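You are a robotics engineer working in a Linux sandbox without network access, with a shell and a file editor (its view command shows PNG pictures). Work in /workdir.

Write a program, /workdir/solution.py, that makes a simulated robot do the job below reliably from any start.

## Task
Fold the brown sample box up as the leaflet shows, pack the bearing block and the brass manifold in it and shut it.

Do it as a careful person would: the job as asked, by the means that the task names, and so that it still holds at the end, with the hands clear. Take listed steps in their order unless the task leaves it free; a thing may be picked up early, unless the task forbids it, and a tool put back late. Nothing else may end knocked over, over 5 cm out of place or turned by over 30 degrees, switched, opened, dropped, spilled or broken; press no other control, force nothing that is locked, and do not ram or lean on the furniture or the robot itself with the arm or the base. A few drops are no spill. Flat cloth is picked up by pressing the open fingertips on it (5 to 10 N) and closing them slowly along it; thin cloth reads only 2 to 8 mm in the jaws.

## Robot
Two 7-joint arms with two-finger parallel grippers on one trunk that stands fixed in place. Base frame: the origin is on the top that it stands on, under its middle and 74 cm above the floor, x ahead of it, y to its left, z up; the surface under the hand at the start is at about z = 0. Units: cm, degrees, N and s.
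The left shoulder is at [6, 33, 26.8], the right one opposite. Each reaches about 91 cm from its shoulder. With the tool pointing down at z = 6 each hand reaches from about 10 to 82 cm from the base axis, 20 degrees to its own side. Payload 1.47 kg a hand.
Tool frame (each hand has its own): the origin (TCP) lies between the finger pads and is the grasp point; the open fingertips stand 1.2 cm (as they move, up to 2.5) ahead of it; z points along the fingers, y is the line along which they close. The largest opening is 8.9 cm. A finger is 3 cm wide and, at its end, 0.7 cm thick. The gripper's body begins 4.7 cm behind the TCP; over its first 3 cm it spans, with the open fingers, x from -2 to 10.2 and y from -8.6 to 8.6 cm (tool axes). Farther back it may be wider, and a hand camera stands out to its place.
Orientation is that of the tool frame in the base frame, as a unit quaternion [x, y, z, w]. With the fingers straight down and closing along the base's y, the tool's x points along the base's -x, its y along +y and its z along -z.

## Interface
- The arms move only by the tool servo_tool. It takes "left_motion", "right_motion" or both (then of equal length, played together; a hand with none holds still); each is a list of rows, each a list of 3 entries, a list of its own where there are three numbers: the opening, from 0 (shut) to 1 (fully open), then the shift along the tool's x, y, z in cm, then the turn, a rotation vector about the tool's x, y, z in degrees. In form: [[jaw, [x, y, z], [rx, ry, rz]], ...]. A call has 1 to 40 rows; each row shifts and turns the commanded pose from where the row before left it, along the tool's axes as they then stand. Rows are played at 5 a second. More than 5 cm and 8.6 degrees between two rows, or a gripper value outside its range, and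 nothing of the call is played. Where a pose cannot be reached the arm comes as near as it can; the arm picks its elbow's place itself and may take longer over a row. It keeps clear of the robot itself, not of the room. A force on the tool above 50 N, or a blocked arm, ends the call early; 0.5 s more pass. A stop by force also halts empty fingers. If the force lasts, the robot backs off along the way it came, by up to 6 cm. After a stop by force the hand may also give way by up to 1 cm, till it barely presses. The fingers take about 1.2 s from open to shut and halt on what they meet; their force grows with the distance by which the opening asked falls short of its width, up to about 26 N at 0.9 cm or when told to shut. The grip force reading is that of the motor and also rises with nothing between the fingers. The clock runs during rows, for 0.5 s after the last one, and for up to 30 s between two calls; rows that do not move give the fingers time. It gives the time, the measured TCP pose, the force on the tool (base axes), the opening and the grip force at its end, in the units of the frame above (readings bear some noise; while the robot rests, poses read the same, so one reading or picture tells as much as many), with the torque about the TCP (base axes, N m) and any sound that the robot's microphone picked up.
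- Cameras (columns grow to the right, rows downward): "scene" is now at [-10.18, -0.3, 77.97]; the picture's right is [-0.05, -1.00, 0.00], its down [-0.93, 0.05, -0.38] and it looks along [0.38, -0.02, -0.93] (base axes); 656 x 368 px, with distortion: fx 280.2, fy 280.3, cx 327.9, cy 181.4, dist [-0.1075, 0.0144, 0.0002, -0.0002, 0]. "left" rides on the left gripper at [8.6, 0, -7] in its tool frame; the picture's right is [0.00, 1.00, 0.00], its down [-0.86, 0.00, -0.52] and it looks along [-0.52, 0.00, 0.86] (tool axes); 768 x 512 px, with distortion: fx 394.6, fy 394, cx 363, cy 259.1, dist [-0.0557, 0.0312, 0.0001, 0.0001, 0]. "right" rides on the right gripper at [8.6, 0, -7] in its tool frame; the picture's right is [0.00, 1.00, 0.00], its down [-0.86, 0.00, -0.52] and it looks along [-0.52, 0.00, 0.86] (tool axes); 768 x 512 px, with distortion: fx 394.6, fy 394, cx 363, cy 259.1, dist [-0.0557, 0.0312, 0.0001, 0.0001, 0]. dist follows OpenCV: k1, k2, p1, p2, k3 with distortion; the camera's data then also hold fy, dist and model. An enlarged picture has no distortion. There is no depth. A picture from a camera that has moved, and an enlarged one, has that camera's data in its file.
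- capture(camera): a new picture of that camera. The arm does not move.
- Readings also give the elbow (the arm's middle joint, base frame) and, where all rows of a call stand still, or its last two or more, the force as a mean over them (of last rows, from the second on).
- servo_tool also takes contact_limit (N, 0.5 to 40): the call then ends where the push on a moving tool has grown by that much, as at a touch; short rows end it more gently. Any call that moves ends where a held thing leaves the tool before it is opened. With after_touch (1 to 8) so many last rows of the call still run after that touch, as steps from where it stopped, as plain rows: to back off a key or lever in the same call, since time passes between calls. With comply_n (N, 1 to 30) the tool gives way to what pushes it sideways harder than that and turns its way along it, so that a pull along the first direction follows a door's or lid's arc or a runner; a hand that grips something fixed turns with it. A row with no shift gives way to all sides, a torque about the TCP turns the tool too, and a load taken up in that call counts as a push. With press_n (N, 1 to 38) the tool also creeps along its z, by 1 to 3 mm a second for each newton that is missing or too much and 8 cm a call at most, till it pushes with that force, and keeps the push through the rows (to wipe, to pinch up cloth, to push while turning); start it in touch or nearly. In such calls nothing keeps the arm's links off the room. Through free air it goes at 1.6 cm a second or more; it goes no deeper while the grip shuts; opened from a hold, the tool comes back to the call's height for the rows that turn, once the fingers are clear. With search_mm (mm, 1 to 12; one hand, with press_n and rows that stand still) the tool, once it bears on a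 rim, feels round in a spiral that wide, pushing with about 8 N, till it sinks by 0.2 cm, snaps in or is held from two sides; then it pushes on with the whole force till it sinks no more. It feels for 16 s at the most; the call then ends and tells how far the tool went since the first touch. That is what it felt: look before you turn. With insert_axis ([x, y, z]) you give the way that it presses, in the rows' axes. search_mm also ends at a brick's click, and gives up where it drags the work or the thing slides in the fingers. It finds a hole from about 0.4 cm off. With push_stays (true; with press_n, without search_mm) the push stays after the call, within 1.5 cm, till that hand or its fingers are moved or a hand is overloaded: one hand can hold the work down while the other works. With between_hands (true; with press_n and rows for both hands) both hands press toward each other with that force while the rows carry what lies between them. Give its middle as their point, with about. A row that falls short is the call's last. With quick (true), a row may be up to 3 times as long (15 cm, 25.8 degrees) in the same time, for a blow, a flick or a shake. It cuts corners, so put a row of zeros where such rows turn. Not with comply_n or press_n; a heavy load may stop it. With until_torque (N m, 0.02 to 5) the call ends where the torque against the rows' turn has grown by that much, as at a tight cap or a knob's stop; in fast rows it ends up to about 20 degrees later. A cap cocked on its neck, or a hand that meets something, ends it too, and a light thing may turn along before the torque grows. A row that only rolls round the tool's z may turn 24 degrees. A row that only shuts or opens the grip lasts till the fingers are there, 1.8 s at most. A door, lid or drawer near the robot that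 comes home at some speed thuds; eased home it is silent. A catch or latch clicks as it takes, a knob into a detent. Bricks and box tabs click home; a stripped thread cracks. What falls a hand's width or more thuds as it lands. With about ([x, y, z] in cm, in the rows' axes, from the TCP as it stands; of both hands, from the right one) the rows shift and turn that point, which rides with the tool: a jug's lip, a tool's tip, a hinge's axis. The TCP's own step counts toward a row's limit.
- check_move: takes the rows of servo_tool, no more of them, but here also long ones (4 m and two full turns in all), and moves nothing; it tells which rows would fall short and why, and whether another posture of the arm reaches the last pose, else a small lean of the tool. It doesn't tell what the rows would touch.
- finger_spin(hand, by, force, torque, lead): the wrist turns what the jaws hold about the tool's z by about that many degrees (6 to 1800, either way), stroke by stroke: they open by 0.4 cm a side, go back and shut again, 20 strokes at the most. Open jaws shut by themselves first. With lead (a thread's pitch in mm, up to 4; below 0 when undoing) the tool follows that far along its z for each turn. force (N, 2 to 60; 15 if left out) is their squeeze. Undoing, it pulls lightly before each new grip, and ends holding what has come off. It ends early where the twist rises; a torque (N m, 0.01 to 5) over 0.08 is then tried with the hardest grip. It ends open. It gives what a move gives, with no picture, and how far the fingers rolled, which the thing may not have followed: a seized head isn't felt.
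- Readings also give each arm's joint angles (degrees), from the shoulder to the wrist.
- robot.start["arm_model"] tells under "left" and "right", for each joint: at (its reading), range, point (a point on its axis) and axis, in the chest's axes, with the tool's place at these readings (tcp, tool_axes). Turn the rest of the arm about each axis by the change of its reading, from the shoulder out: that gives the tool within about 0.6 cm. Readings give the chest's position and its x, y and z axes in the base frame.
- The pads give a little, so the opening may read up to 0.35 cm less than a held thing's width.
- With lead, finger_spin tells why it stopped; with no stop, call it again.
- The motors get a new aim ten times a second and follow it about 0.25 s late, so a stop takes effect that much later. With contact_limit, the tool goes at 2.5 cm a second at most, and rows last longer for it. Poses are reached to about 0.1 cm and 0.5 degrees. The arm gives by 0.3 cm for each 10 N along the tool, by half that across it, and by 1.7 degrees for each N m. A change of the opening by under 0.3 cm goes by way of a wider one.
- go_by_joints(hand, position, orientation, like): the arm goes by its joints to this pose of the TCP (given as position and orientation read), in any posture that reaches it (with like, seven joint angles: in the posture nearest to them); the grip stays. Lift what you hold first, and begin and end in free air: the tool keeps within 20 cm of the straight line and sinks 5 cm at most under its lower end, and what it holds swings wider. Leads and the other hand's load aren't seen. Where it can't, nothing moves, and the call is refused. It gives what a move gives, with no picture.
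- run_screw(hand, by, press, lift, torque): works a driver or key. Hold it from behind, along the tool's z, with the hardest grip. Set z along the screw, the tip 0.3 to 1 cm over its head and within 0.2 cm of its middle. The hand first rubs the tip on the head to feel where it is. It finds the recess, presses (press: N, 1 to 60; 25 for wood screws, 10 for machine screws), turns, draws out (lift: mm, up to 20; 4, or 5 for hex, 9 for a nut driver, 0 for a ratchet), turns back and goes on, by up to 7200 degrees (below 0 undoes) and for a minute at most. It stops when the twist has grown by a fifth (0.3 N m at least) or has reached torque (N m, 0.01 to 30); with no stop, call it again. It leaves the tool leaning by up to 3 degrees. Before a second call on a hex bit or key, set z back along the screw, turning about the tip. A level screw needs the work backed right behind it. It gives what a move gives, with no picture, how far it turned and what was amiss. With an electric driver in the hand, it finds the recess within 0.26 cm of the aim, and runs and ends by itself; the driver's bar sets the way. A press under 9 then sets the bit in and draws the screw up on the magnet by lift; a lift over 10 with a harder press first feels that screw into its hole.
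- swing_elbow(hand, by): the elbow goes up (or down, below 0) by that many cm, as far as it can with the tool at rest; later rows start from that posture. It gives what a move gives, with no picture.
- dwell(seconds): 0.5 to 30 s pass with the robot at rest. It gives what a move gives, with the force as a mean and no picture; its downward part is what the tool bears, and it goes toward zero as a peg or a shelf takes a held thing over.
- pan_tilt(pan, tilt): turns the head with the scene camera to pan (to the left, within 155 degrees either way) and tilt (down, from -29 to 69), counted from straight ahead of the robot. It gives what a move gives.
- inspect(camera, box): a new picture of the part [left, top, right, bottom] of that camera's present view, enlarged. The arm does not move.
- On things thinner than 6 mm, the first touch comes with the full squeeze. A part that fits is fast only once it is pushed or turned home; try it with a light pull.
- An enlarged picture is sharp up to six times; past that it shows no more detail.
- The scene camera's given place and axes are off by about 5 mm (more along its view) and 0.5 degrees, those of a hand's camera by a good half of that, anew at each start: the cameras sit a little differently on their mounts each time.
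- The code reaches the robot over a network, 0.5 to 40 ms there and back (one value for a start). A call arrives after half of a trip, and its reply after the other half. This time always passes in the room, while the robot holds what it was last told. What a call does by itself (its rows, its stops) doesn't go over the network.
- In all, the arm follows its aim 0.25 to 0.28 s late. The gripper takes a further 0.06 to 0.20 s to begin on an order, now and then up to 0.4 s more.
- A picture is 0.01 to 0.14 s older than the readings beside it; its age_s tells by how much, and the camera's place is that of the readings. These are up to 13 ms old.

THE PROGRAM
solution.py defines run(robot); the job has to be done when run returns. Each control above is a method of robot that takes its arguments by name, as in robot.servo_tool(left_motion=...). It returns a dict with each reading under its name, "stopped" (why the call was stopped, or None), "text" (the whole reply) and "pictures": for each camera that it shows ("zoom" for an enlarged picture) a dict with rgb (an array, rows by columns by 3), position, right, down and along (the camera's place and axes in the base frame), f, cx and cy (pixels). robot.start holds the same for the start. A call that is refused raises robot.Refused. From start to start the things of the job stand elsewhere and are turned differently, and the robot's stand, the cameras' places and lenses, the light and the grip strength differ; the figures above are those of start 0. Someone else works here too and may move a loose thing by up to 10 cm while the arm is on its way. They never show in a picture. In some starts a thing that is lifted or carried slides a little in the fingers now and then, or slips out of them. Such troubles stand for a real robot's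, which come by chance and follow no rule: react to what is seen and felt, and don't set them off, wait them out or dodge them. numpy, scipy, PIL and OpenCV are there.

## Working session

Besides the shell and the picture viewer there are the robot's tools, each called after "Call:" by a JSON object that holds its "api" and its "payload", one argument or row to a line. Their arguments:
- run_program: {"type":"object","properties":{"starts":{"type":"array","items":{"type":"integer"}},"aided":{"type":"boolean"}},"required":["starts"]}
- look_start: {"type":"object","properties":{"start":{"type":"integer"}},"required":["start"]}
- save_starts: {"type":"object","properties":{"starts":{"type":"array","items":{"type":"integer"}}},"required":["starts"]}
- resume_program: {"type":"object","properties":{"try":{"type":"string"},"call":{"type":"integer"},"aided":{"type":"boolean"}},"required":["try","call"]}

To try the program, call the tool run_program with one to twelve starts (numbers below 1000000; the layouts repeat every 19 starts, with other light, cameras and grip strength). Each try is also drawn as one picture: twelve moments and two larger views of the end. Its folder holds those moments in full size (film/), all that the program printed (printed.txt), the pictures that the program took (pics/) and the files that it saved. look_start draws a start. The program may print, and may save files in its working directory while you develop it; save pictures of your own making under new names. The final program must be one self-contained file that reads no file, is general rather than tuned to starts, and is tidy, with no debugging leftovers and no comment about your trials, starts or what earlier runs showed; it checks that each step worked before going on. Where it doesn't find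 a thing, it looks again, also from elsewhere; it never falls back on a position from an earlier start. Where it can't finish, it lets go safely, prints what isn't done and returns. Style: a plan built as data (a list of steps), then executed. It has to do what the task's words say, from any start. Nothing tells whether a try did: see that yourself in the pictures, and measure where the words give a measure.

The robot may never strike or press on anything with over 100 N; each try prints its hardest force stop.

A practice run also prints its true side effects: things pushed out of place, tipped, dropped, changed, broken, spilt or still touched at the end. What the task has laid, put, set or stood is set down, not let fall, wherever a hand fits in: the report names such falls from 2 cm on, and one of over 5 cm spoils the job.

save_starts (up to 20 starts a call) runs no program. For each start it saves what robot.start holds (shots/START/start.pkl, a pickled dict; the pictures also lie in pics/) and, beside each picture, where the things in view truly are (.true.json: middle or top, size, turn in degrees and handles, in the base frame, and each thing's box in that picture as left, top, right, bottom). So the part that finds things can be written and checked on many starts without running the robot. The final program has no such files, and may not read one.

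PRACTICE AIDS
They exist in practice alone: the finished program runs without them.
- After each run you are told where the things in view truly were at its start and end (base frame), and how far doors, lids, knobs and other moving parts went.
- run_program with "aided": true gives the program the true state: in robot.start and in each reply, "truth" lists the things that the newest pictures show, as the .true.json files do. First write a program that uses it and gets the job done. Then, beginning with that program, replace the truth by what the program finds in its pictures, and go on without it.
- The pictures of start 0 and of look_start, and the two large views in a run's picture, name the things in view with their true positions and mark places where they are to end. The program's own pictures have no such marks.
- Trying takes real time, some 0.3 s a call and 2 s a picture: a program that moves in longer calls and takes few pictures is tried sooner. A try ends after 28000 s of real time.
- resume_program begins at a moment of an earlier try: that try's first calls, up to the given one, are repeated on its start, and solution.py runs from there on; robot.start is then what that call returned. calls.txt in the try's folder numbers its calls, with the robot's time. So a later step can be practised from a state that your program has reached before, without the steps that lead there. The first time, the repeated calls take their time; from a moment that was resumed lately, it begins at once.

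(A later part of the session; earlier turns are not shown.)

```bash
cd /workdir; cat src/b_vision.py src/d_table.py
```

```text
# ---------------------------------------------------------------- the things

Panel = namedtuple('Panel', 'outline parent hinge out', defaults=[None, (0, 0), 0])


class Shape:
    """Flat convex panels of one colour. Each hinges on its parent and lies toward the azimuth out when flat."""

    def __init__(self, colour, panels, low, high, grain, period=360):
        self.colour, self.panels, self.grain, self.period = colour, panels, grain, period
        self.corners, self.rims, self.within, self.without = {}, {}, {}, {}
        for name, panel in panels.items():
            self.corners[name] = np.vstack([at_height(panel.outline, z) for z in (low, high)])
            ends = at_height(panel.outline, 0)
            rim = [(a + part * (b - a), unit(b - a)) for a, b in zip(ends, np.roll(ends, 1, axis=0))
                   for part in np.linspace(0, 1, int(np.linalg.norm(b - a) / (0.7 * grain)) + 2)[1:-1]]
            points, along = np.array(rim).transpose(1, 0, 2)
            self.rims[name] = np.stack([points + low * Z, points + high * Z, points + low * Z + 0.1 * along], axis=1)
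            outward = np.cross(along, Z)
            outward *= grain * np.sign(((points - ends.mean(axis=0)) * outward).sum(axis=1, keepdims=True))
            self.within[name] = np.vstack([points - outward + z * Z for z in (low, high)])
            self.without[name] = np.vstack([points + 1.3 * outward + z * Z for z in (low, high)])
        for name, points in self.without.items():
            self.without[name] = points[~footprint(self.corners.values(), points, grain / 2)]

    def posed(self, parts, place, angles):
        """Points given for each flat panel, where they lie with the hinges at these angles."""
        frames = {None: (place.axes, place.origin)}
        for name, panel in self.panels.items():
            R, shift = frames[panel.parent]
            if angles.get(name):
                hinge, swing = np.r_[panel.hinge, CARD / 2], turn(heading(panel.out - 90), angles[name])
                R, shift = R @ swing, shift + R @ (hinge - swing @ hinge)
            frames[name] = R, shift
        return [parts[name] @ frames[name][0].T + frames[name][1] for name in parts]


class Thing:
    """A shape where it was last seen; home is where it was first found."""

    def __init__(self, name, shape, angles=(), place=None):
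        self.name, self.shape, self.angles = name, shape, dict(angles)
        self.place = self.home = place

    def corners(self, place=None):
        return self.shape.posed(self.shape.corners, place or self.place, self.angles)

    def swept(self, to):
        """Points whose hull covers the thing on its straight way to a place."""
        return np.vstack([part for share in (0, 0.33, 0.67, 1) for part in self.corners(self.place.toward(to, share))])

    def rim(self, place=None, angles=None):
        return np.vstack(self.shape.posed(self.shape.rims, place or self.place, angles or self.angles))


def blank_panels():
    panels = {
        'bottom': Panel(rectangle(-8.65, 8.65, -8.15, 8.15), None, (0, 8.15), -90),
        'front': Panel(rectangle(-8.45, 8.45, -13.7, -8.15), 'bottom', (0, -8.15), -90),
        'strip': Panel(rectangle(-8.35, 8.35, -14.4, -13.7), 'front', (0, -13.7), -90),
        'inner': Panel([(-7.95, -19.6), (7.95, -19.6), (8.3, -14.4), (-8.3, -14.4)], 'strip', (0, -14.4), -90),
        'back': Panel(rectangle(-8.1, 8.1, 8.15, 13.7), None, (0, 8.15), 90),
        'lid': Panel(rectangle(-8.2, 8.2, 13.7, 28.9), 'back', (0, 13.7), 90),
        'flap': Panel([(-7.55, 28.9), (7.55, 28.9), (6.4, 33.4), (-6.4, 33.4)], 'lid', (0, 28.9), 90)}
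    ear = np.array([(8.8, 7.85), (13.75, 7.85), (13.75, 12), (12.75, 13.9), (8.8, 13.9)])
    wing = np.array([(8.2, 14.4), (10.2, 15.3), (11.9, 17.3), (12.65, 19.5), (12.65, 26.4), (8.2, 28.1)])
    for side, s in (('far', 1), ('near', -1)):
        panels[f'{side} wall'] = Panel(rectangle(8.65 * s, 13.9 * s, -8.1, 8.1), 'bottom', (8.65 * s, 0), 90 - 90 * s)
        panels[f'{side} wing'] = Panel(wing * (s, 1), 'lid', (8.2 * s, 0), 90 - 90 * s)
        for end, e in (('back', 1), ('front', -1)):
            panels[f'{side} {end} ear'] = Panel(ear * (s, e), f'{side} wall', (0, 7.85 * e), 90 * e)
    return panels


def brick(colour, length, width, low, high, grain=0.5):
    return Shape(colour, {'body': Panel(rectangle(-length / 2, length / 2, -width / 2, width / 2))}, low, high, grain, 180)


CARD = 0.3
AGREED = 0.7                     # share of a silhouette that has to agree with the views
BLANK = Shape('card', blank_panels(), 0, CARD, 1.1)
BLOCK = brick('pale', 8.4, 4.4, 0, 1.7)
MANIFOLD = brick('pale', 6.0, 3.2, 0, 1.7)
STAPLER = brick('red', 14.6, 3.4, 3.4, 5.2)
RAIL = brick('blue', 1.0, 100, 0, 8, 1.0)
LEAFLET = Shape('pale', {'foot': Panel(rectangle(-9.5, 9.7, -21, 21)),
                         'board': Panel(rectangle(-9.5, 21, -21, 21), 'foot', (-9.5, 0))}, 0, CARD, 1.4)
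POST = brick('pale', 10, 9, 0, 70, 5)
FOOT = Shape('pale', {'body': Panel([7 * heading(azimuth)[:2] for azimuth in range(0, 360, 45)])}, 0, 20, 3)


# ---------------------------------------------------------------- seeing

def ramp(value, zero, one):
    return np.clip((value - zero) / (one - zero), 0, 1)


def sample(image, pixels):
    u, v = (np.float32(np.atleast_2d(pixels[..., i])) for i in (0, 1))
    return cv2.remap(image, u, v, cv2.INTER_LINEAR).reshape(pixels.shape[:-1])


class Camera:
    """What is learnt of a camera: the table's tint in it, and how it sits on its mount (shift and turn)."""

    def __init__(self, name):
        self.name, self.tint, self.mount = name, None, np.zeros(6)
        self.trust = 0.2 if name == 'scene' else 1.0

    def slack(self, shape):
        """How far an edge may lie from where it is expected."""
        return 0.25 if self.mount.any() else max(0.25, 0.55 * shape.grain)


class View:
    """One picture. For each colour, its score is 1 where that shows, -1 on its background and 0 where neither does."""

    def __init__(self, camera, picture):
        self.camera, self.position = camera, np.array(picture['position'])
        self.axes = np.column_stack([picture['right'], picture['down'], picture['along']])
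        self.focal, self.centre = np.array([picture['f'], picture['fy']]), np.array([picture['cx'], picture['cy']])
        self.distortion = picture['dist'][:2]
        rgb = cv2.GaussianBlur(np.float32(picture['rgb']), (0, 0), 0.7)
        logs, light = np.log(rgb + 4), rgb[..., 1]
        tints = logs[..., ::2] - logs[..., 1:2]
        if camera.tint is None:
            pixels = self.project(grid_of(10, 45, -25, 35, 1))
            seen = np.dstack([sample(tints[..., i].copy(), pixels) for i in (0, 1)])
            camera.tint = np.median(seen[np.abs(seen[..., 0] + 0.32) < 0.12], axis=0)
        red, blue = np.float32(tints - camera.tint).transpose(2, 0, 1)
        lit = ramp(rgb.max(axis=2), 35, 50)
        ground = lit * ramp(np.hypot(np.maximum(red, 0), blue), 0.13, 0.05)
        table = ground * ramp(red, -0.14, -0.08)
        brownish = lit * ramp(np.abs(blue + 0.55 * np.maximum(red, 0) + 0.03), 0.16, 0.11) * ramp(light, 240, 220)
        glare = ramp(light / (np.vdot(light, table) + 1e4) * (table.sum() + 70), 1.5, 1.7)
        crimson = lit * ramp(red, 0.5, 0.7) * ramp(blue, -0.3, -0.2)
        steel = lit * ramp(blue - 0.7 * red, 0.06, 0.12) * ramp(blue, 0.05, 0.1)
        others = np.maximum.reduce([ground, brownish * (1 - glare), crimson, steel])
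        self.scores = {'card': brownish * (2 * ramp(red, 0.05, 0.29) - 1), 'red': 2 * crimson - 1, 'blue': steel - ground,
                       'pale': ramp(light, 45, 70) * (1 - others) - others, 'table': table}

    def project(self, points, mount=None):
        mount = self.camera.mount if mount is None else mount
        local = (points - self.position) @ (self.axes @ Rotation.from_rotvec(np.radians(mount[3:])).as_matrix()) - mount[:3]
        flat = np.clip(local[..., :2] / np.maximum(local[..., 2:], 0.5), -4, 4)
        radius = np.minimum((flat ** 2).sum(axis=-1, keepdims=True), 2.5)
        return flat * (1 + radius * (self.distortion[0] + radius * self.distortion[1])) * self.focal + self.centre

    def cover(self, rims):
        """Which pixels these panels would fill."""
        mask = np.zeros(self.scores['card'].shape, np.float32)
        for rim in rims:
            cv2.fillConvexPoly(mask, cv2.convexHull(np.int32(16 * self.project(rim.reshape(-1, 3)))), 1, shift=4)
        return mask

    def silhouette(self, thing, angles=None):
        shape, angles = thing.shape, angles or thing.angles
        rims = shape.posed(shape.rims, thing.place, angles)
        corners = shape.posed(shape.corners, thing.place, angles)
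        return self.cover(np.vstack([rim[:, :2].reshape(-1, 3), ends]) for rim, ends in zip(rims, corners))

    def edges(self, thing, reach):
        """For the points of the thing's rim that lie on its silhouette, the edge found within reach of each."""
        rim, mask = thing.rim(), self.silhouette(thing)
        low, high, ahead = self.project(rim).transpose(1, 0, 2)
        normal = (ahead - low)[:, ::-1] * (1, -1)
        normal /= np.linalg.norm(normal, axis=1, keepdims=True) + 1e-9
        middle, spare = (low + high) / 2, np.abs(((high - low) * normal).sum(axis=1, keepdims=True)) / 2 + 2
        outward = sample(mask, middle - spare * normal) - sample(mask, middle + spare * normal)
        normal *= np.sign(outward)[:, None]
        face = np.int32(((high - low) * normal).sum(axis=1) > 0)
        pixel = np.where(face[:, None], high, low)
        inside = ((pixel > 6) & (pixel < np.array(mask.shape[::-1]) - 6)).all(axis=1)
        index = np.flatnonzero((np.abs(outward) > 0.9) & inside)
        if len(index) == 0:
            return Edges(index, index, np.zeros((0, 2)), np.zeros((0, 2)), np.zeros(0), 0, 0)
        face, pixel, normal = face[index], pixel[index], normal[index]
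        size = (rim[index, 0] - self.position) @ self.axes[:, 2] / self.focal[0]
        span = int(np.clip(reach / np.median(size), 2, 50))
        steps = np.arange(-span - 3, span + 4)
        profile = sample(self.scores[thing.shape.colour], pixel[:, None] + steps[:, None] * normal[:, None])
        window = np.lib.stride_tricks.sliding_window_view(profile, 7, axis=1)
        step = window[..., :2].mean(axis=2) - window[..., 5:].mean(axis=2)
        best = (step - 0.4 * np.abs(steps[3:-3]) / span).argmax(axis=1)
        rows = np.arange(len(index))
        offset = best - span + window[rows, best, 1:6].sum(axis=1) / 2
        found = step[rows, best] > 1.3
        right = found & (np.abs(offset) * size < self.camera.slack(thing.shape) + size)
        wrong = ~right & ((profile[:, 0] < -0.5) | (profile[:, -1] > 0.5))
        return Edges(index[found], face[found], (pixel + offset[:, None] * normal)[found], normal[found],
                     size[found], right.sum(), wrong.sum())


Edges = namedtuple('Edges', 'index face pixel normal size right wrong')


def fit(thing, views, hinges=(), cameras=(), reaches=(1.5, 0.8, 0.4)):
    """Lays the thing's silhouette on the edges in the views by its place, these hinges and these cameras' mounts.

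    Returns the share of the silhouette that agrees with the views, 0 if too little of it shows.
    """
    def unpack(values):
        mounts = dict(zip(cameras, values[3 + len(hinges):].reshape(-1, 6)))
        return Place(*values[:3]), {**thing.angles, **dict(zip(hinges, values[3:]))}, mounts

    def misses(values):
        place, angles, mounts = unpack(values)
        rim = thing.rim(place, angles)
        return np.concatenate([(values - prior) * stiffness] + [
            ((view.project(rim[e.index, e.face], mounts.get(view.camera)) - e.pixel) * e.normal).sum(axis=1)
            * e.size * view.camera.trust for view, e in zip(views, edges)])

    values = np.concatenate([thing.place, [thing.angles.get(name, 0) for name in hinges]] + [c.mount for c in cameras])
    stiffness = np.r_[0.05, 0.05, 0.02, np.full(len(hinges), 0.004), np.full(6 * len(cameras), 0.3)]
    prior = np.r_[values[:3 + len(hinges)], np.zeros(6 * len(cameras))]
    for reach in reaches:
        edges = [view.edges(thing, reach) for view in views]
        values = least_squares(misses, values, loss='soft_l1', f_scale=0.08, x_scale=0.05 / np.minimum(stiffness, 0.05), max_nfev=6).x
        thing.place, thing.angles, mounts = unpack(values)
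        for camera, mount in mounts.items():
            camera.mount = mount
    edges = [view.edges(thing, view.camera.slack(thing.shape) + 0.15) for view in views]
    right, wrong = (sum(getattr(e, count) * view.camera.trust for view, e in zip(views, edges)) for count in ('right', 'wrong'))
    return right / (right + wrong) if sum(e.right for e in edges) >= min(30, 0.4 * len(thing.rim())) else 0


def guess_hinge(thing, views, hinge):
    """Sets the hinge roughly to the angle at which the silhouette covers the thing's colour best."""
    def cover(angle):
        return sum(np.vdot(view.silhouette(thing, {**thing.angles, hinge: angle}), view.scores[thing.shape.colour])
                   for view in views) - 2 * abs(angle - thing.angles.get(hinge, 0))
    thing.angles = {**thing.angles, hinge: max([thing.angles.get(hinge, 0), *range(0, 111, 10)], key=cover)}


def search(thing, views, area, yaws, hidden=()):
    """The likeliest places in the area (x0, x1, y0, y1): a view shows the thing's colour there and its background around."""
    shape = thing.shape
    body, ring = (np.vstack(shape.posed(points, BASE, thing.angles)) for points in (shape.within, shape.without))
    pick = np.random.default_rng(0).permutation
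    body, ring = pick(body)[:80], pick(ring)[:80]
    points, weights = np.vstack([body, ring]), np.r_[np.full(len(body), 1 / len(body)), np.full(len(ring), -1 / len(ring))]
    levels, pitch = np.round(points[:, 2].clip(0) / 0.85) * 0.85, shape.grain
    pad = int(np.linalg.norm(points, axis=1).max() / pitch) + 2
    grid = grid_of(area[0] - pad * pitch, area[1] + pad * pitch, area[2] - pad * pitch, area[3] + pad * pitch, pitch)
    rows, columns = np.array(grid.shape[:2]) - 2 * pad
    found = []
    for view in views:
        score = view.scores[shape.colour].copy()
        for other in hidden:
            score[cv2.dilate(view.silhouette(other), np.ones((5, 5))) > 0] = 0
        plans = {z: sample(score, view.project(grid + z * Z)) for z in set(levels)}
        for yaw in yaws:
            total = np.zeros((rows, columns), np.float32)
            cells = np.int32(np.round(Place(0, 0, yaw).world(points)[:, :2] / pitch)) + pad
            for (i, j), z, weight in zip(cells, levels, np.float32(weights)):
                total += weight * plans[z][i:i + rows, j:j + columns]
            i, j = np.unravel_index(total.argmax(), total.shape)
            found.append((total[i, j] + 0.2 * view.camera.trust, Place(*grid[i + pad, j + pad, :2], yaw), view))
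    best = []
    for score, place, view in sorted(found, key=lambda entry: -entry[0]):
        if score > 0.6 and not any(view is seen_in and place.near(other, 3, 20) for _, other, seen_in in best):
            best.append((score, place, view))
    return best[:5]


def find(thing, views, area, yaws, hidden=(), hinges=()):
    """Searches for the thing and fits it. Returns whether it was found; if not, it stays where it was."""
    yaw, angles, fits = (thing.place or BASE).yaw, thing.angles, [(0, thing.place, thing.angles)]
    for score, place, view in search(thing, views, area, yaws, hidden):
        thing.place, thing.angles = place._replace(yaw=yaw + wrap(place.yaw - yaw, thing.shape.period)), angles
        share = fit(thing, [view], hinges, reaches=thing.shape.grain * np.array([2.5, 2, 1.5, 0.8]))
        if share > AGREED:
            fits.append((share + score / 2, thing.place, thing.angles))
            thing.share = getattr(thing, 'share', []) + [(round(share, 2), round(float(score), 2), view.camera.name[0], np.round(thing.place))]  #D
    merit, thing.place, thing.angles = max(fits, key=lambda entry: entry[0])
    return merit > 0


# ---------------------------------------------------------------- the table

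LOOKOUTS = [(33, 42, 56), (60, 17, 54), (44, 58, 50), (28, 18, 56)]    # of the left camera; the right one's are mirrored
REACHED = (-10, 72, -70, 75)                                           # the area that is searched


class Table:
    """What is known of the table and of the things on it."""

    def __init__(self, rig):
        self.rig = rig
        self.cameras = {name: Camera(name) for name in ('scene', 'left', 'right')}
        self.leaflet, self.rail, self.box = Thing('leaflet', LEAFLET, {'board': 60}), Thing('rail', RAIL), Thing('box', BLANK)
        self.loose = Thing('stapler', STAPLER), Thing('bearing block', BLOCK), Thing('manifold', MANIFOLD)
        self.stapler, self.block, self.manifold = self.loose
        self.things = [self.leaflet, self.rail, self.box, *self.loose]
        self.stand = [Thing('post', POST, place=BASE)]
        self.stand += [Thing('foot', FOOT, place=Place(*hand.arm.foot[:2], 0)) for hand in rig.hands]
        self.grid = grid_of(-20, 80, -80, 100, 1)
        self.bare = np.zeros(self.grid.shape[:2], bool)

    def views(self, *names):
        replies = {name: self.rig.robot.capture(camera=name) for name in names}
        for name in names: keep(replies[name], name)  #D
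        views = [View(self.cameras[name], reply['pictures'][name]) for name, reply in replies.items()]
        for view in views:
            self.bare |= sample(view.scores['table'], view.project(self.grid)) > 0.7
        return views

    def look_out(self, hand, lookout=LOOKOUTS[0]):
        """Lifts the hand out of the way, its camera looking straight down."""
        R = down(0) @ turn(Y, CAMERA_PITCH)
        hand.travel(BASE.tool(np.multiply(lookout, (1, hand.side, 1)), R, CAMERA, 0))

    def survey(self, wanted, at_least=1):
        """Finds these things, looking from more places for as long as one of them is missing."""
        views, missing = [], [thing for thing in self.things if thing in wanted]
        for count, lookout in enumerate(LOOKOUTS, 1):
            for hand in sorted(self.rig.hands, key=lambda hand: -hand.side * hand.aim.p[1]):
                self.look_out(hand, lookout)
            views += self.views('left', 'right', 'scene') if count == 1 else self.views('left', 'right')
            for thing in missing[:] if count >= at_least else []:
                yaws = range(-75, 76, 4) if thing in (self.leaflet, self.rail) else range(0, thing.shape.period, 8)
                if find(thing, views, REACHED, yaws, self.hiding(thing, missing)):
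                    if thing is self.leaflet:
                        fit(thing, views, cameras=[self.cameras['scene']], reaches=(2.5, 1.5, 0.8, 0.4))
                    elif thing not in self.loose:
                        fit(thing, views)
                    thing.home = thing.home or thing.place
                    missing.remove(thing)
                    told(thing)  #D
            if not missing:
                break
        for thing in (self.leaflet, self.box, *self.loose):
            if thing.place:
                self.bare |= footprint(thing.corners(), self.grid, 2)
        if missing:
            raise Trouble('could not find the ' + ' and the '.join(thing.name for thing in missing))

    def hiding(self, thing, missing=()):
        """The things that could be taken for this one."""
        others = [self.leaflet, self.block, self.manifold] if thing in self.loose else []
        return self.stand[1:] + [other for other in others if other.place and other not in (thing, *missing)]

    def follow(self, thing, views, hinges=()):
        """Fits the thing near where it was last seen. Returns whether it was found there."""
        place, angles = thing.place, thing.angles
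        share = fit(thing, views, hinges, reaches=(1.2, 0.7, 0.4))
        if share < 0.8 or (thing in self.loose and not thing.place.near(place, 1, 10)):
            thing.place, thing.angles = place, angles
            yaws = place.yaw + (np.arange(-90, 90, 10) if thing in self.loose else np.arange(-40, 41, 4))
            area = place.x - 14, place.x + 14, place.y - 14, place.y + 14
            if not find(thing, views, area, yaws, self.hiding(thing), hinges):
                log('   LOST', thing.name, '%.2f' % share)  #D
                return False
            fit(thing, views, hinges, reaches=(0.7, 0.4))
        told(thing, share)  #D
        return True

    def room_before(self, place):
        """How far ahead the table is free for folding with the leaflet at this place."""
        foot = self.leaflet.rim(place)[:, 0]
        return foot[(foot[:, 1] > -32) & (foot[:, 1] < 22), 0].min(initial=50)

    def place_of(self, station):
        return Place(min(station.x, self.room_before(self.leaflet.place) - station.room), station.y, 0)

    def solids(self, but=None, also=()):
        """The sides of the convex parts of all things but one, and where each part's sides begin."""
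        parts = list(also)
        for thing in self.things + self.stand:
            if thing is not but and thing.place:
                corners = thing.corners()
                parts += [np.vstack([corners[0], corners[0] * (1, 1, 0)])] if len(corners) == 1 else corners
        if but is not self.leaflet:
            parts.append(self.leaflet.place.world([(x, y, z) for y in (-13, 13) for x, z in ((-9.5, 0), (9.7, 0), (5, 25))]))
        sides = [ConvexHull(part).equations for part in parts]
        return np.vstack(sides), np.cumsum([0] + [len(part) for part in sides[:-1]])

    def clearance(self, hand, way, solids, load=()):
        """How near the arm, and balls given in its tool frame, come to the solids along the way; -inf if out of reach."""
        poses = way[:1] + divide(way, 5, 20)
        postures = hand.arm.follow(poses, hand.arm.posture(poses[0]))
        if postures is None:
            return -np.inf
        balls = [hand.arm.balls(joints, pose.opening) for joints, pose in zip(postures, poses)]
        balls += [np.r_[pose.p + pose.R @ ball[:3], ball[3]] for pose in poses for ball in load]
        balls, (sides, starts) = np.vstack(balls), solids
        return (np.maximum.reduceat(balls[:, :3] @ sides[:, :3].T + sides[:, 3], starts, axis=1).min(axis=1) - balls[:, 3]).min()

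    def spots(self, thing, zones, margin, turns=(0,)):
        """The places on the bare table where the thing keeps a margin to all zones, a choice with the nearest first."""
        room = cv2.distanceTransform(np.uint8(self.bare & ~footprint(zones, self.grid)), cv2.DIST_L2, 5)
        spots = []
        for yaw in thing.place.yaw + np.array(turns):
            outline = np.unique(np.int32(np.round(thing.rim(Place(0, 0, yaw))[::3, 0, :2])), axis=0)
            least = np.min([np.roll(room, -offset, axis=(0, 1)) for offset in outline], axis=0)
            spots += [Place(x, y, yaw) for x, y, _ in self.grid[::2, ::2][least[::2, ::2] > margin]]
        chosen = []
        for spot in sorted(spots, key=lambda spot: spot.distance(thing.place) + 0.05 * abs(spot.yaw - thing.place.yaw)):
            if len(chosen) < 30 and not any(spot.near(other, 5, 1) for other in chosen):
                chosen.append(spot)
        return chosen


def first_clear(options, what, wanted=1.0, least=-0.2):
    """Of (clearance, choice) pairs, the first choice that leaves the wanted room, else the roomiest."""
    best = least, None
    for clearance, choice in options:
        if clearance > wanted:
            return choice
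        if clearance > best[0]:
            best = clearance, choice
    if best[1] is None:
        raise Trouble(f'found no way to {what}')
    log('   tight %.2f to' % best[0], what)  #D
    return best[1]
```

```bash
cd /workdir; cat src/e_moves.py src/g_job.py
```

```text
# ---------------------------------------------------------------- moving things about

Carry = namedtuple('Carry', 'hand grasp way target')
DRAG_YIELD = 0.85                # share of the fingers' way that dragged card goes along


class Mover:
    """Carries, slides, drags and pushes the things of the table."""

    def __init__(self, rig, table):
        self.rig, self.table = rig, table

    def hands_near(self, place):
        return sorted(self.rig.hands, key=lambda hand: np.linalg.norm(hand.arm.foot - place.origin))

    def make_room_for(self, hand):
        other, = set(self.rig.hands) - {hand}
        if other.aim.p[2] < 40 or other.side * other.aim.p[1] < 35:
            self.table.look_out(other)

    def carries(self, thing, targets, floor, routes, also):
        """Ways to carry the thing to one of the targets, each with its clearance; upright grasps and low ways first."""
        table = self.table
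        solids, later = table.solids(thing), table.solids(thing, also)
        length, width, _ = np.ptp(thing.corners(BASE)[0], axis=0)
        loose, grasps = width + (1.4 if floor else 2.5), []
        for along, lean, hand, camera in product((0, -2.4, 2.4), (0, -20, 15), self.hands_near(thing.place), (0, 180)):
            R = down(camera, lean, camera)
            tcp = np.array([along, 0, 0.25 + finger_reach(width) * cosd(lean) + 1.5 * abs(sind(lean))])
            grasp = thing.place.tool(tcp, R, np.zeros(3), width + (1.8 if along else 3))
            room = table.clearance(hand, [raised(grasp, 37), grasp], solids)
            if room > -0.2:
                grasps.append((room, hand, R, tcp, grasp))
        for target, (room, hand, R, tcp, grasp) in product(targets, grasps):
            if not 20 < np.linalg.norm(target.origin - hand.arm.foot) < 72:
                continue
            end = target.tool(tcp + floor * Z, R, np.zeros(3), loose)
            room = min(room, table.clearance(hand, [raised(end, 30), end], later))
            load = [np.r_[R.T @ (np.array([x, 0, width / 2]) - tcp), width / 2] for x in np.linspace(-1, 1, 5) * (length - width) / 2]
            for lift, route in product((4, 8, 12, 17, 22, 30), routes) if room > -0.2 else ():
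                height = tcp[2] + lift
                way = [Pose(np.r_[grasp.p[:2], height], grasp.R, width)]
                way += divide(way + [Pose(np.r_[xy, height], end.R) for xy in (*route, end.p[:2])], 8, 45)
                way[1:-1] = map(hand.kept_off, way[1:-1])
                on_way = table.clearance(hand, way, solids, load)
                yield min(room, on_way - 0.5), Carry(hand, grasp, way + [end], target)
                if on_way > 1.5 or (on_way == -np.inf and lift > 12):
                    break

    def carry(self, thing, targets, floor=0.0, routes=((),), also=()):
        """Picks the thing up and sets it down at the first target that can be reached."""
        table, hand = self.table, None
        for _ in range(4):
            planned = thing.place
            carry = first_clear(self.carries(thing, targets, floor, routes, also), f'carry the {thing.name}')
            hover = raised(carry.grasp, 15)
            if hand is carry.hand and np.linalg.norm(hand.aim.p - hover.p) < 2 and np.trace(hand.aim.R.T @ hover.R) > 2.9:
                break
            hand = carry.hand
            self.make_room_for(hand)
            hand.travel(hover)
            if not table.follow(thing, table.views(hand.name)):
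                table.survey([thing])
        else:
            raise Trouble(f'the {thing.name} does not stay where it is seen')
        *way, end = carry.way
        log('   carry', thing.name, hand.name, np.array(carry.target), 'lift %.0f' % way[0].p[2], len(way), 'z', end.R[:, 2])  #D
        hand.move(hover, raised(carry.grasp, carry.grasp.p[2] + thing.corners(BASE)[0][:, 2].max() + 1))
        if hand.move(carry.grasp, contact_limit=12):
            raise Trouble(f'the fingers met something on their way to the {thing.name}')
        hand.grip(0)
        if not -0.7 < hand.width - way[0].opening < 1.0:
            raise Trouble(f'the {thing.name} is not in the fingers')
        hand.loaded = True
        try:
            hand.move(*(pose._replace(opening=0) for pose in (*way, raised(end, end.p[2] + 1.5))), step=3, carrying=True)
            hand.shift(-1.6 * Z, step=0.4, contact_limit=5, carrying=True)
        finally:
            turned = azimuth(hand.aim.R[:, 1]) - azimuth(carry.grasp.R[:, 1])
            held_at = thing.place.local(carry.grasp.p)
            thing.place = Place(*hand.aim.p[:2], thing.place.yaw + wrap(turned)).moved(*-held_at[:2])
        show(hand, 'set')  #D
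        hand.grip(end.opening)
        hand.loaded = False
        hand.move(raised(hand.aim, 15))
        if not table.follow(thing, table.views(hand.name)) or thing.place.distance(carry.target) > 3:
            raise Trouble(f'the {thing.name} does not lie where it was put')

    def slides(self, target):
        """Grips on a side edge of the leaflet's board from which it can be slid to the target."""
        table, leaflet = self.table, self.table.leaflet
        slope = np.array([cosd(60), 0, sind(60)])
        everything, others = table.solids(), table.solids(leaflet)
        for (tilt, height), hand, camera in product(((20, 15), (45, 15), (45, 26), (65, 26)), self.rig.hands, (1, -1)):
            R = tool_axes(-hand.side * cosd(tilt) * Y - sind(tilt) * slope, camera * slope)
            point = np.array([-9.5, hand.side * 20, CARD / 2]) + height * slope
            grip, end = (place.tool(point, R, np.zeros(3), 5.5) for place in (leaflet.place, target))
            way = [raised(backed(grip, 8), 40), backed(grip, 8), grip]
            room = min(table.clearance(hand, way, everything),
                       table.clearance(hand, [grip, end, backed(end, 8), raised(backed(end, 8), 40)], others))
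            yield room, (hand, point, R)

    def slide_leaflet(self, target):
        """Slides the leaflet by a side edge of its board."""
        table, leaflet = self.table, self.table.leaflet
        hand, point, R = first_clear(self.slides(target), 'slide the leaflet')
        log('   slide', hand.name, point, R[:, 2], R[:, 0], np.array(target))  #D
        self.make_room_for(hand)

        def grip_at(place, opening=None):
            return place.tool(point, R, np.zeros(3), opening)

        hand.travel(backed(grip_at(leaflet.place, 5.5), 8), 40)
        seen = leaflet.place
        if not table.follow(leaflet, table.views('scene')) or not leaflet.place.near(seen, 3, 10):
            raise Trouble('the leaflet is not where it was')
        hand.move(backed(grip_at(leaflet.place), 4), grip_at(leaflet.place), step=2)
        hand.grip(0)
        if not 0.1 < hand.width < 1:
            raise Trouble('the leaflet is not in the fingers')
        distance = leaflet.place.distance(target)
        way = [grip_at(leaflet.place.toward(target, part)) for part in between(0, 1, int(distance) + 3)]
        hand.move(*way[:-2], carrying=True)
        if hand.move(*way[-2:], contact_limit=4, carrying=True):
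            hand.shift(-0.2 * unit(target.origin - leaflet.place.origin))
        hand.grip(5.5)
        leaflet.place = target
        hand.move(backed(hand.aim, 8))
        if not table.follow(leaflet, table.views('scene')) or not leaflet.place.near(target, 2, 6):
            raise Trouble('the leaflet did not go along')
        table.look_out(hand)

    def pressed_spots(self, hand, target):
        """Where the hand could press on flat card to drag the box, with its tool's turn and the card's width around."""
        box, spots = self.table.box, []
        flat = [(0, 21, 8), (0, 25, 8), (4, 20, 3.5), (-4, 20, 3.5)]
        if not box.angles.get('bottom'):
            flat += [(0, 0, 8), (4, 0, 3.5), (-4, 0, 3.5)]
        if max(box.angles.values(), default=0) < 10:
            flat += [(0, -4, 8), (0, -12, 7), (0, 11, 8), (7, -3, 6), (7, 5, 6), (6.5, 22, 6), (10.5, 0, 3), (10.5, 8, 3), (9.5, 23, 3)]
        for (x, y, width), lean in product(flat, (0, 12)):
            point = box.place.world((x, y, 0))
            toward = azimuth(unit(point) + unit(point - hand.arm.foot))
            R = box.place.axes.T @ down(wrap(box.place.yaw - target.yaw) / 2, lean, toward)
            if np.linalg.norm(point) > 11 and np.linalg.norm(point - hand.arm.foot) > 19:
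                spots.append(((x, y, 0), R, width - 0.2 * lean))
        return spots

    def drags(self, target):
        """Ways to drag the box toward the target, with both hands or else with one; the longest and firmest first."""
        table, box = self.table, self.table.box
        solids, choices = table.solids(box), []
        left, right = ([(hand, *spot) for spot in self.pressed_spots(hand, target)] for hand in self.rig.hands)
        for a, b in product(left, right):
            apart = box.place.world(a[1]) - box.place.world(b[1])
            if apart[1] > 14 and a[1][1] - b[1][1] > 19:
                choices.append((20 + min(a[3], b[3]) + 0.1 * (a[1][1] - b[1][1]) + 0.1 * (a[3] + b[3]), [a, b]))
        choices += [(spot[3] - 0.2 * np.hypot(spot[1][0], spot[1][1] - 7), [spot]) for spot in left + right]
        rooms = {}
        for _, presses in sorted(choices, key=lambda choice: -choice[0]):
            goal = target if len(presses) == 2 else target._replace(yaw=box.place.yaw)
            travel = max(np.linalg.norm(goal.world(point) - box.place.world(point)) for _, point, _, _ in presses)
            goal = box.place.toward(goal, min(1, 2.5 * min(press[3] for press in presses) / max(travel, 0.1)))
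            for hand, point, R, _ in presses:
                if (hand, id(R)) not in rooms:
                    start, end = (place.tool(point + 0.5 * Z, R, opening=0) for place in (box.place, goal))
                    rooms[hand, id(R)] = table.clearance(hand, [raised(start, 22), start, end], solids)
            yield min(rooms[hand, id(R)] for hand, _, R, _ in presses), (presses, goal)

    def drag_box(self, target, distance=0.6, angle=1.5):
        """Drags the open box over the table under pressing fingertips."""
        table, box = self.table, self.table.box
        for _ in range(12):
            if box.place.near(target, distance, angle):
                return
            presses, goal = first_clear(self.drags(target), 'drag the box')
            log('   drag', [(h.name, p, R[:, 2].round(1)) for h, p, R, _ in presses], np.array(goal))  #D
            hands, planned = [press[0] for press in presses], box.place

            def ways(place, *heights):
                return {hand: [place.tool(point + (z + 1.4 * np.hypot(*R[:2, 2]) / 2) * Z, R, opening=0) for z in heights]
                        for hand, point, R, _ in presses}

            if len(hands) == 1:
                self.make_room_for(hands[0])
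            hovers = ways(planned, 16)
            if any(np.linalg.norm(hand.aim.p - way[0].p) > 3 for hand, way in hovers.items()):
                for hand in sorted(hands, key=lambda hand: hand.side * (hand.aim.p[1] - hovers[hand][0].p[1])):
                    hand.travel(hovers[hand][0], 37 if hand.aim.p[2] > 30 else 18)
                self.see_box(table.views(*(hand.name for hand in hands), 'scene'))
                if not box.place.near(planned, 2, 6):
                    continue
            self.rig.play(ways(box.place, 3, 1), rest=1)
            self.rig.play(ways(box.place, CARD - 0.35), step=0.3, rest=1)
            for hand in hands: show(hand, 'pressed')  #D
            steps = int(2.3 * max(np.linalg.norm(goal.world(point) - box.place.world(point)) for _, point, _, _ in presses)) + 2
            along = [ways(box.place.toward(goal, part / DRAG_YIELD), CARD - 0.35) for part in between(0, 1, steps)]
            self.rig.play({hand: [way[hand][0] for way in along] for hand in hands}, rest=1, contact_limit=25)
            for hand in hands: show(hand, 'dragged')  #D
            self.rig.play({hand: [raised(hand.aim, 3.5), raised(hand.aim, 18.5)] for hand in hands})
            box.place = goal
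            self.see_box(table.views(*(hand.name for hand in hands), 'scene'))
        raise Trouble('the box did not come to its place')

    def see_box(self, views):
        if not self.table.follow(self.table.box, views):
            raise Trouble('lost sight of the box')

    def pushes(self, start, end):
        """Ways to push the shut box with the spread fingers from one place to another along one of its axes."""
        table, box, shift = self.table, self.table.box, start.local(end.origin)
        everything, others, toward = table.solids(box, box.corners(start)), table.solids(box), azimuth(shift)
        for lean, hand, camera in product((0, 15, -12), self.hands_near(start), (toward, toward + 180)):
            R = down(camera, lean, toward + 180)
            behind, pushed = (place.tool(2.2 * Z - gap * unit(shift), R, finger_reach(OPEN) * Z, OPEN)
                              for place, gap in ((start, 12), (end, 10.2)))
            yield min(table.clearance(hand, [raised(behind, 37), behind], everything),
                      table.clearance(hand, [behind, pushed, raised(pushed, 30)], others)), (hand, behind, pushed, end)

    def push_routes(self, targets):
        """The first pushes of routes that take the box to one of the targets in one or two legs."""
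        table, box = self.table, self.table.box
        obstacles = [np.vstack(thing.corners()) for thing in (table.leaflet, table.rail, table.stapler, *table.stand)]
        for target, axis in product(targets, (Y, X)):
            corner = box.place.moved(*(box.place.local(target.origin) * axis)[:2])
            legs = [(a, b) for a, b in ((box.place, corner), (corner, target)) if a.distance(b) > 1.5]
            passed = [box.rim(a.toward(b, part))[:, 0] for a, b in legs for part in (0.3, 0.6, 1)]
            if legs and not footprint(obstacles, np.vstack(passed), 0.5).any():
                best = [max(self.pushes(*leg), key=lambda option: min(option[0], 1)) for leg in legs]
                yield min(room for room, _ in best), best[0][1]

    def push_box(self, targets):
        """Pushes the shut box once, toward the first of the targets that can be reached."""
        hand, behind, end, place = first_clear(self.push_routes(targets), 'push the box aside', 0.4)
        log('   push', hand.name, np.array(place), end.R[:, 0], end.R[:, 2])  #D
        self.make_room_for(hand)
        hand.travel(raised(behind, 10))
        hand.move(behind, end, step=1.2)
        hand.move(end._replace(p=end.p + unit(behind.p - end.p)), raised(end, 22))
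        self.table.box.place = place
        self.see_box(self.table.views(hand.name, 'scene'))


# ---------------------------------------------------------------- the job

WORK_AREA = at_height(rectangle(6, 44, -27.5, 36), 0)
TRIES = 3
TRIES = 2  #D


class Job(Folder):
    """The folding, with what comes before and after it."""

    def __init__(self, robot):
        rig = Rig(robot)
        table = Table(rig)
        super().__init__(rig, table, Mover(rig, table))
        self.set_aside = []

    def look_round(self):
        rig, table = self.rig, self.table
        rig.play({hand: [raised(hand.aim, 40)._replace(opening=0)] for hand in rig.hands})
        rig.call('pan_tilt', pan=0, tilt=62)
        table.survey(table.things, at_least=2)
        table.rail.place = table.rail.place.moved(0, table.rail.place.local(table.leaflet.place.origin)[1])

    def place_for_leaflet(self):
        """A place against the rail that leaves the most room for folding."""
        table = self.table

        def merit(place):
            covered = footprint([table.leaflet.swept(place)], table.grid)
            return min(43.5, table.room_before(place)) - 0.1 * place.distance(table.leaflet.home) - 0.005 * (covered & ~table.bare).sum()

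        return max([table.leaflet.place] + [table.rail.place.moved(-10.4, shift) for shift in range(-16, 17, 2)], key=merit)

    def park(self, needed, reserved=(), also=()):
        """Carries the loose things out of the zones that are needed now, to places outside the reserved ones too."""
        table = self.table
        for thing in table.loose:
            if footprint(needed, thing.rim()[:, 0], 1).any():
                others = [np.vstack(other.corners()) for other in table.things + table.stand if other is not thing]
                spots = table.spots(thing, [*needed, *reserved, *others], 2.5, (0, -45, 45))
                self.note_moved(thing)
                self.mover.carry(thing, spots, also=also)

    def note_moved(self, thing):
        if thing not in (self.table.block, self.table.manifold, *self.set_aside):
            self.set_aside.append(thing)

    def areas_for_box(self):
        return [WORK_AREA, self.box.swept(Place(*FRONT[:2], 0))]

    def move_leaflet_away(self):
        leaflet, target = self.table.leaflet, self.place_for_leaflet()
        log('   leaflet to', np.array(target), self.table.room_before(target))  #D
        if leaflet.place.distance(target) > 0.7:
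            self.park([leaflet.swept(target)], self.areas_for_box(), leaflet.corners(target))
            self.note_moved(leaflet)
            self.mover.slide_leaflet(target)
        if self.table.room_before(leaflet.place) < 38:
            raise Trouble('the leaflet leaves too little room')

    def clear_work_area(self):
        leaflet = self.table.leaflet
        self.park(self.areas_for_box(), [leaflet.swept(leaflet.home)])

    def lay_out_blank(self):
        """Drags the blank to where it is folded, and learns on it how the hands' cameras sit."""
        table, views = self.table, []
        self.mover.drag_box(table.place_of(NEAR_SIDE))
        for camera, y in ((-90, 24), (0, 16), (90, 20)):
            poses = {hand: self.box.place.tool((0, 4 + hand.side * y, 22), down(camera * hand.side), opening=0) for hand in self.rig.hands}
            if views:
                self.rig.play({hand: [pose] for hand, pose in poses.items()})
            else:
                for hand, pose in poses.items():
                    hand.travel(pose, 22)
            views += table.views('left', 'right')
        if not table.follow(self.box, views) or fit(self.box, views, cameras=[table.cameras['left'], table.cameras['right']]) < 0.85:
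            raise Trouble('the blank does not look as it should')
        told(self.box); log('   mounts', table.cameras['left'].mount, table.cameras['right'].mount)  #D

    def pack(self, part, x):
        """Lays a part on the box's bottom, lengthwise; the way leads round the lid where that allows a lower one."""
        thing, place = getattr(self.table, part), self.box.place
        routes = [()] + [place.world([(side, 27, 0), (side, -2, 0)])[:, :2] for side in (-13, 13)]
        if thing.place.distance(place.moved(x, 0)) > 1.5:
            self.mover.carry(thing, [place.moved(x, 0, 90), place.moved(x, 0, -90)], CARD, routes)

    def push_box_aside(self):
        """Takes the box out of the way of the things that are to go back."""
        table, box = self.table, self.box
        table.block.place = table.manifold.place = None
        with_fingers = at_height(rectangle(-8.5, 8.5, -4.5, 4.5), 0)
        needed = [thing.swept(thing.home) if thing is table.leaflet else thing.home.world(with_fingers) for thing in self.set_aside]
        others = [np.vstack(other.corners()) for other in (table.leaflet, table.rail, table.stapler, *table.stand)]
        for _ in range(5):
            if not footprint(needed, box.rim()[:, 0], 0.7).any():
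                return
            self.mover.push_box(table.spots(box, needed + others, 1.5))
        raise Trouble('the box is still in the way')

    def put_back(self):
        while self.set_aside:
            thing = self.set_aside[-1]
            if not thing.place.near(thing.home, 2, 8):
                if thing is self.table.leaflet:
                    self.mover.slide_leaflet(thing.home)
                else:
                    self.mover.carry(thing, [thing.home])
            self.set_aside.pop()

    def stand_clear(self):
        for hand in self.rig.hands:
            self.table.look_out(hand)

    def let_go(self):
        """Sets down what a hand carries and draws both hands back, the holding one last."""
        for hand in sorted(self.rig.hands, key=lambda hand: bool(self.hold) and self.hold.side == hand.side):
            if self.hold and self.hold.side == hand.side:
                self.release()
            hand.let_go()

    def recover(self, trouble):
        self.let_go()
        if 'lost sight' in str(trouble):
            self.table.survey([self.box])


Step = namedtuple('Step', 'name action arguments', defaults=[()])
PLAN = [
    Step('look over the table', Job.look_round),
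    Step('move the leaflet away', Job.move_leaflet_away),
    Step('clear the work area', Job.clear_work_area),
    Step('lay the blank out', Job.lay_out_blank),
    Step('fold up the near side wall', Job.fold, ['near wall']),
    Step('fold up the far side wall', Job.fold, ['far wall']),
    Step('fold in the far back ear', Job.fold_ear, ['far', 'back']),
    Step('fold in the far front ear', Job.fold_ear, ['far', 'front']),
    Step('straighten the far side wall', Job.straighten, ['far', LEFT_HOLD]),
    Step('fold in the near front ear', Job.fold_ear, ['near', 'front']),
    Step('fold in the near back ear', Job.fold_ear, ['near', 'back']),
    Step('straighten the near side wall', Job.straighten, ['near', RIGHT_HOLD]),
    Step('fold up the front wall', Job.raise_front),
    Step('roll the inner wall over the ears', Job.curl_inner_wall),
    Step('click the tabs home', Job.lock_inner_wall),
    Step('fold the back wall', Job.fold_back),
    Step('fold the far wing', Job.fold, ['far wing']),
    Step('fold the near wing', Job.fold, ['near wing']),
    Step('fold the flap', Job.fold, ['flap']),
    Step('set the box on its bottom', Job.set_upright),
    Step('pack the bearing block', Job.pack, ['block', 3.1]),
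    Step('pack the manifold', Job.pack, ['manifold', -3.5]),
    Step('shut the box', Job.shut),
    Step('push the box aside', Job.push_box_aside),
    Step('put back what was moved', Job.put_back),
    Step('take the hands away', Job.stand_clear)]


def attempt(job, step):
    """Tries a step a few times. Returns whether it worked."""
    last = None
    for _ in range(TRIES):
        try:
            if last:
                job.recover(last)
            step.action(job, *step.arguments)
            return True
        except Trouble as trouble:
            print(f'Trying to {step.name}: {trouble}.')
            log('TROUBLE', trouble); [show(hand, '', job.box.place) for hand in job.rig.hands]  #D
            last = trouble
    return False


def run(robot):
    job = Job(robot)
    for number, step in enumerate(PLAN):
        if skipped(job, number, step): continue  #D
        if not attempt(job, step):
            attempt(job, Step('let go', Job.let_go))
            print('Not done: ' + '; '.join(left.name for left in PLAN[number:]) + '.')
            return
    print('The box is folded, packed and shut.')
```

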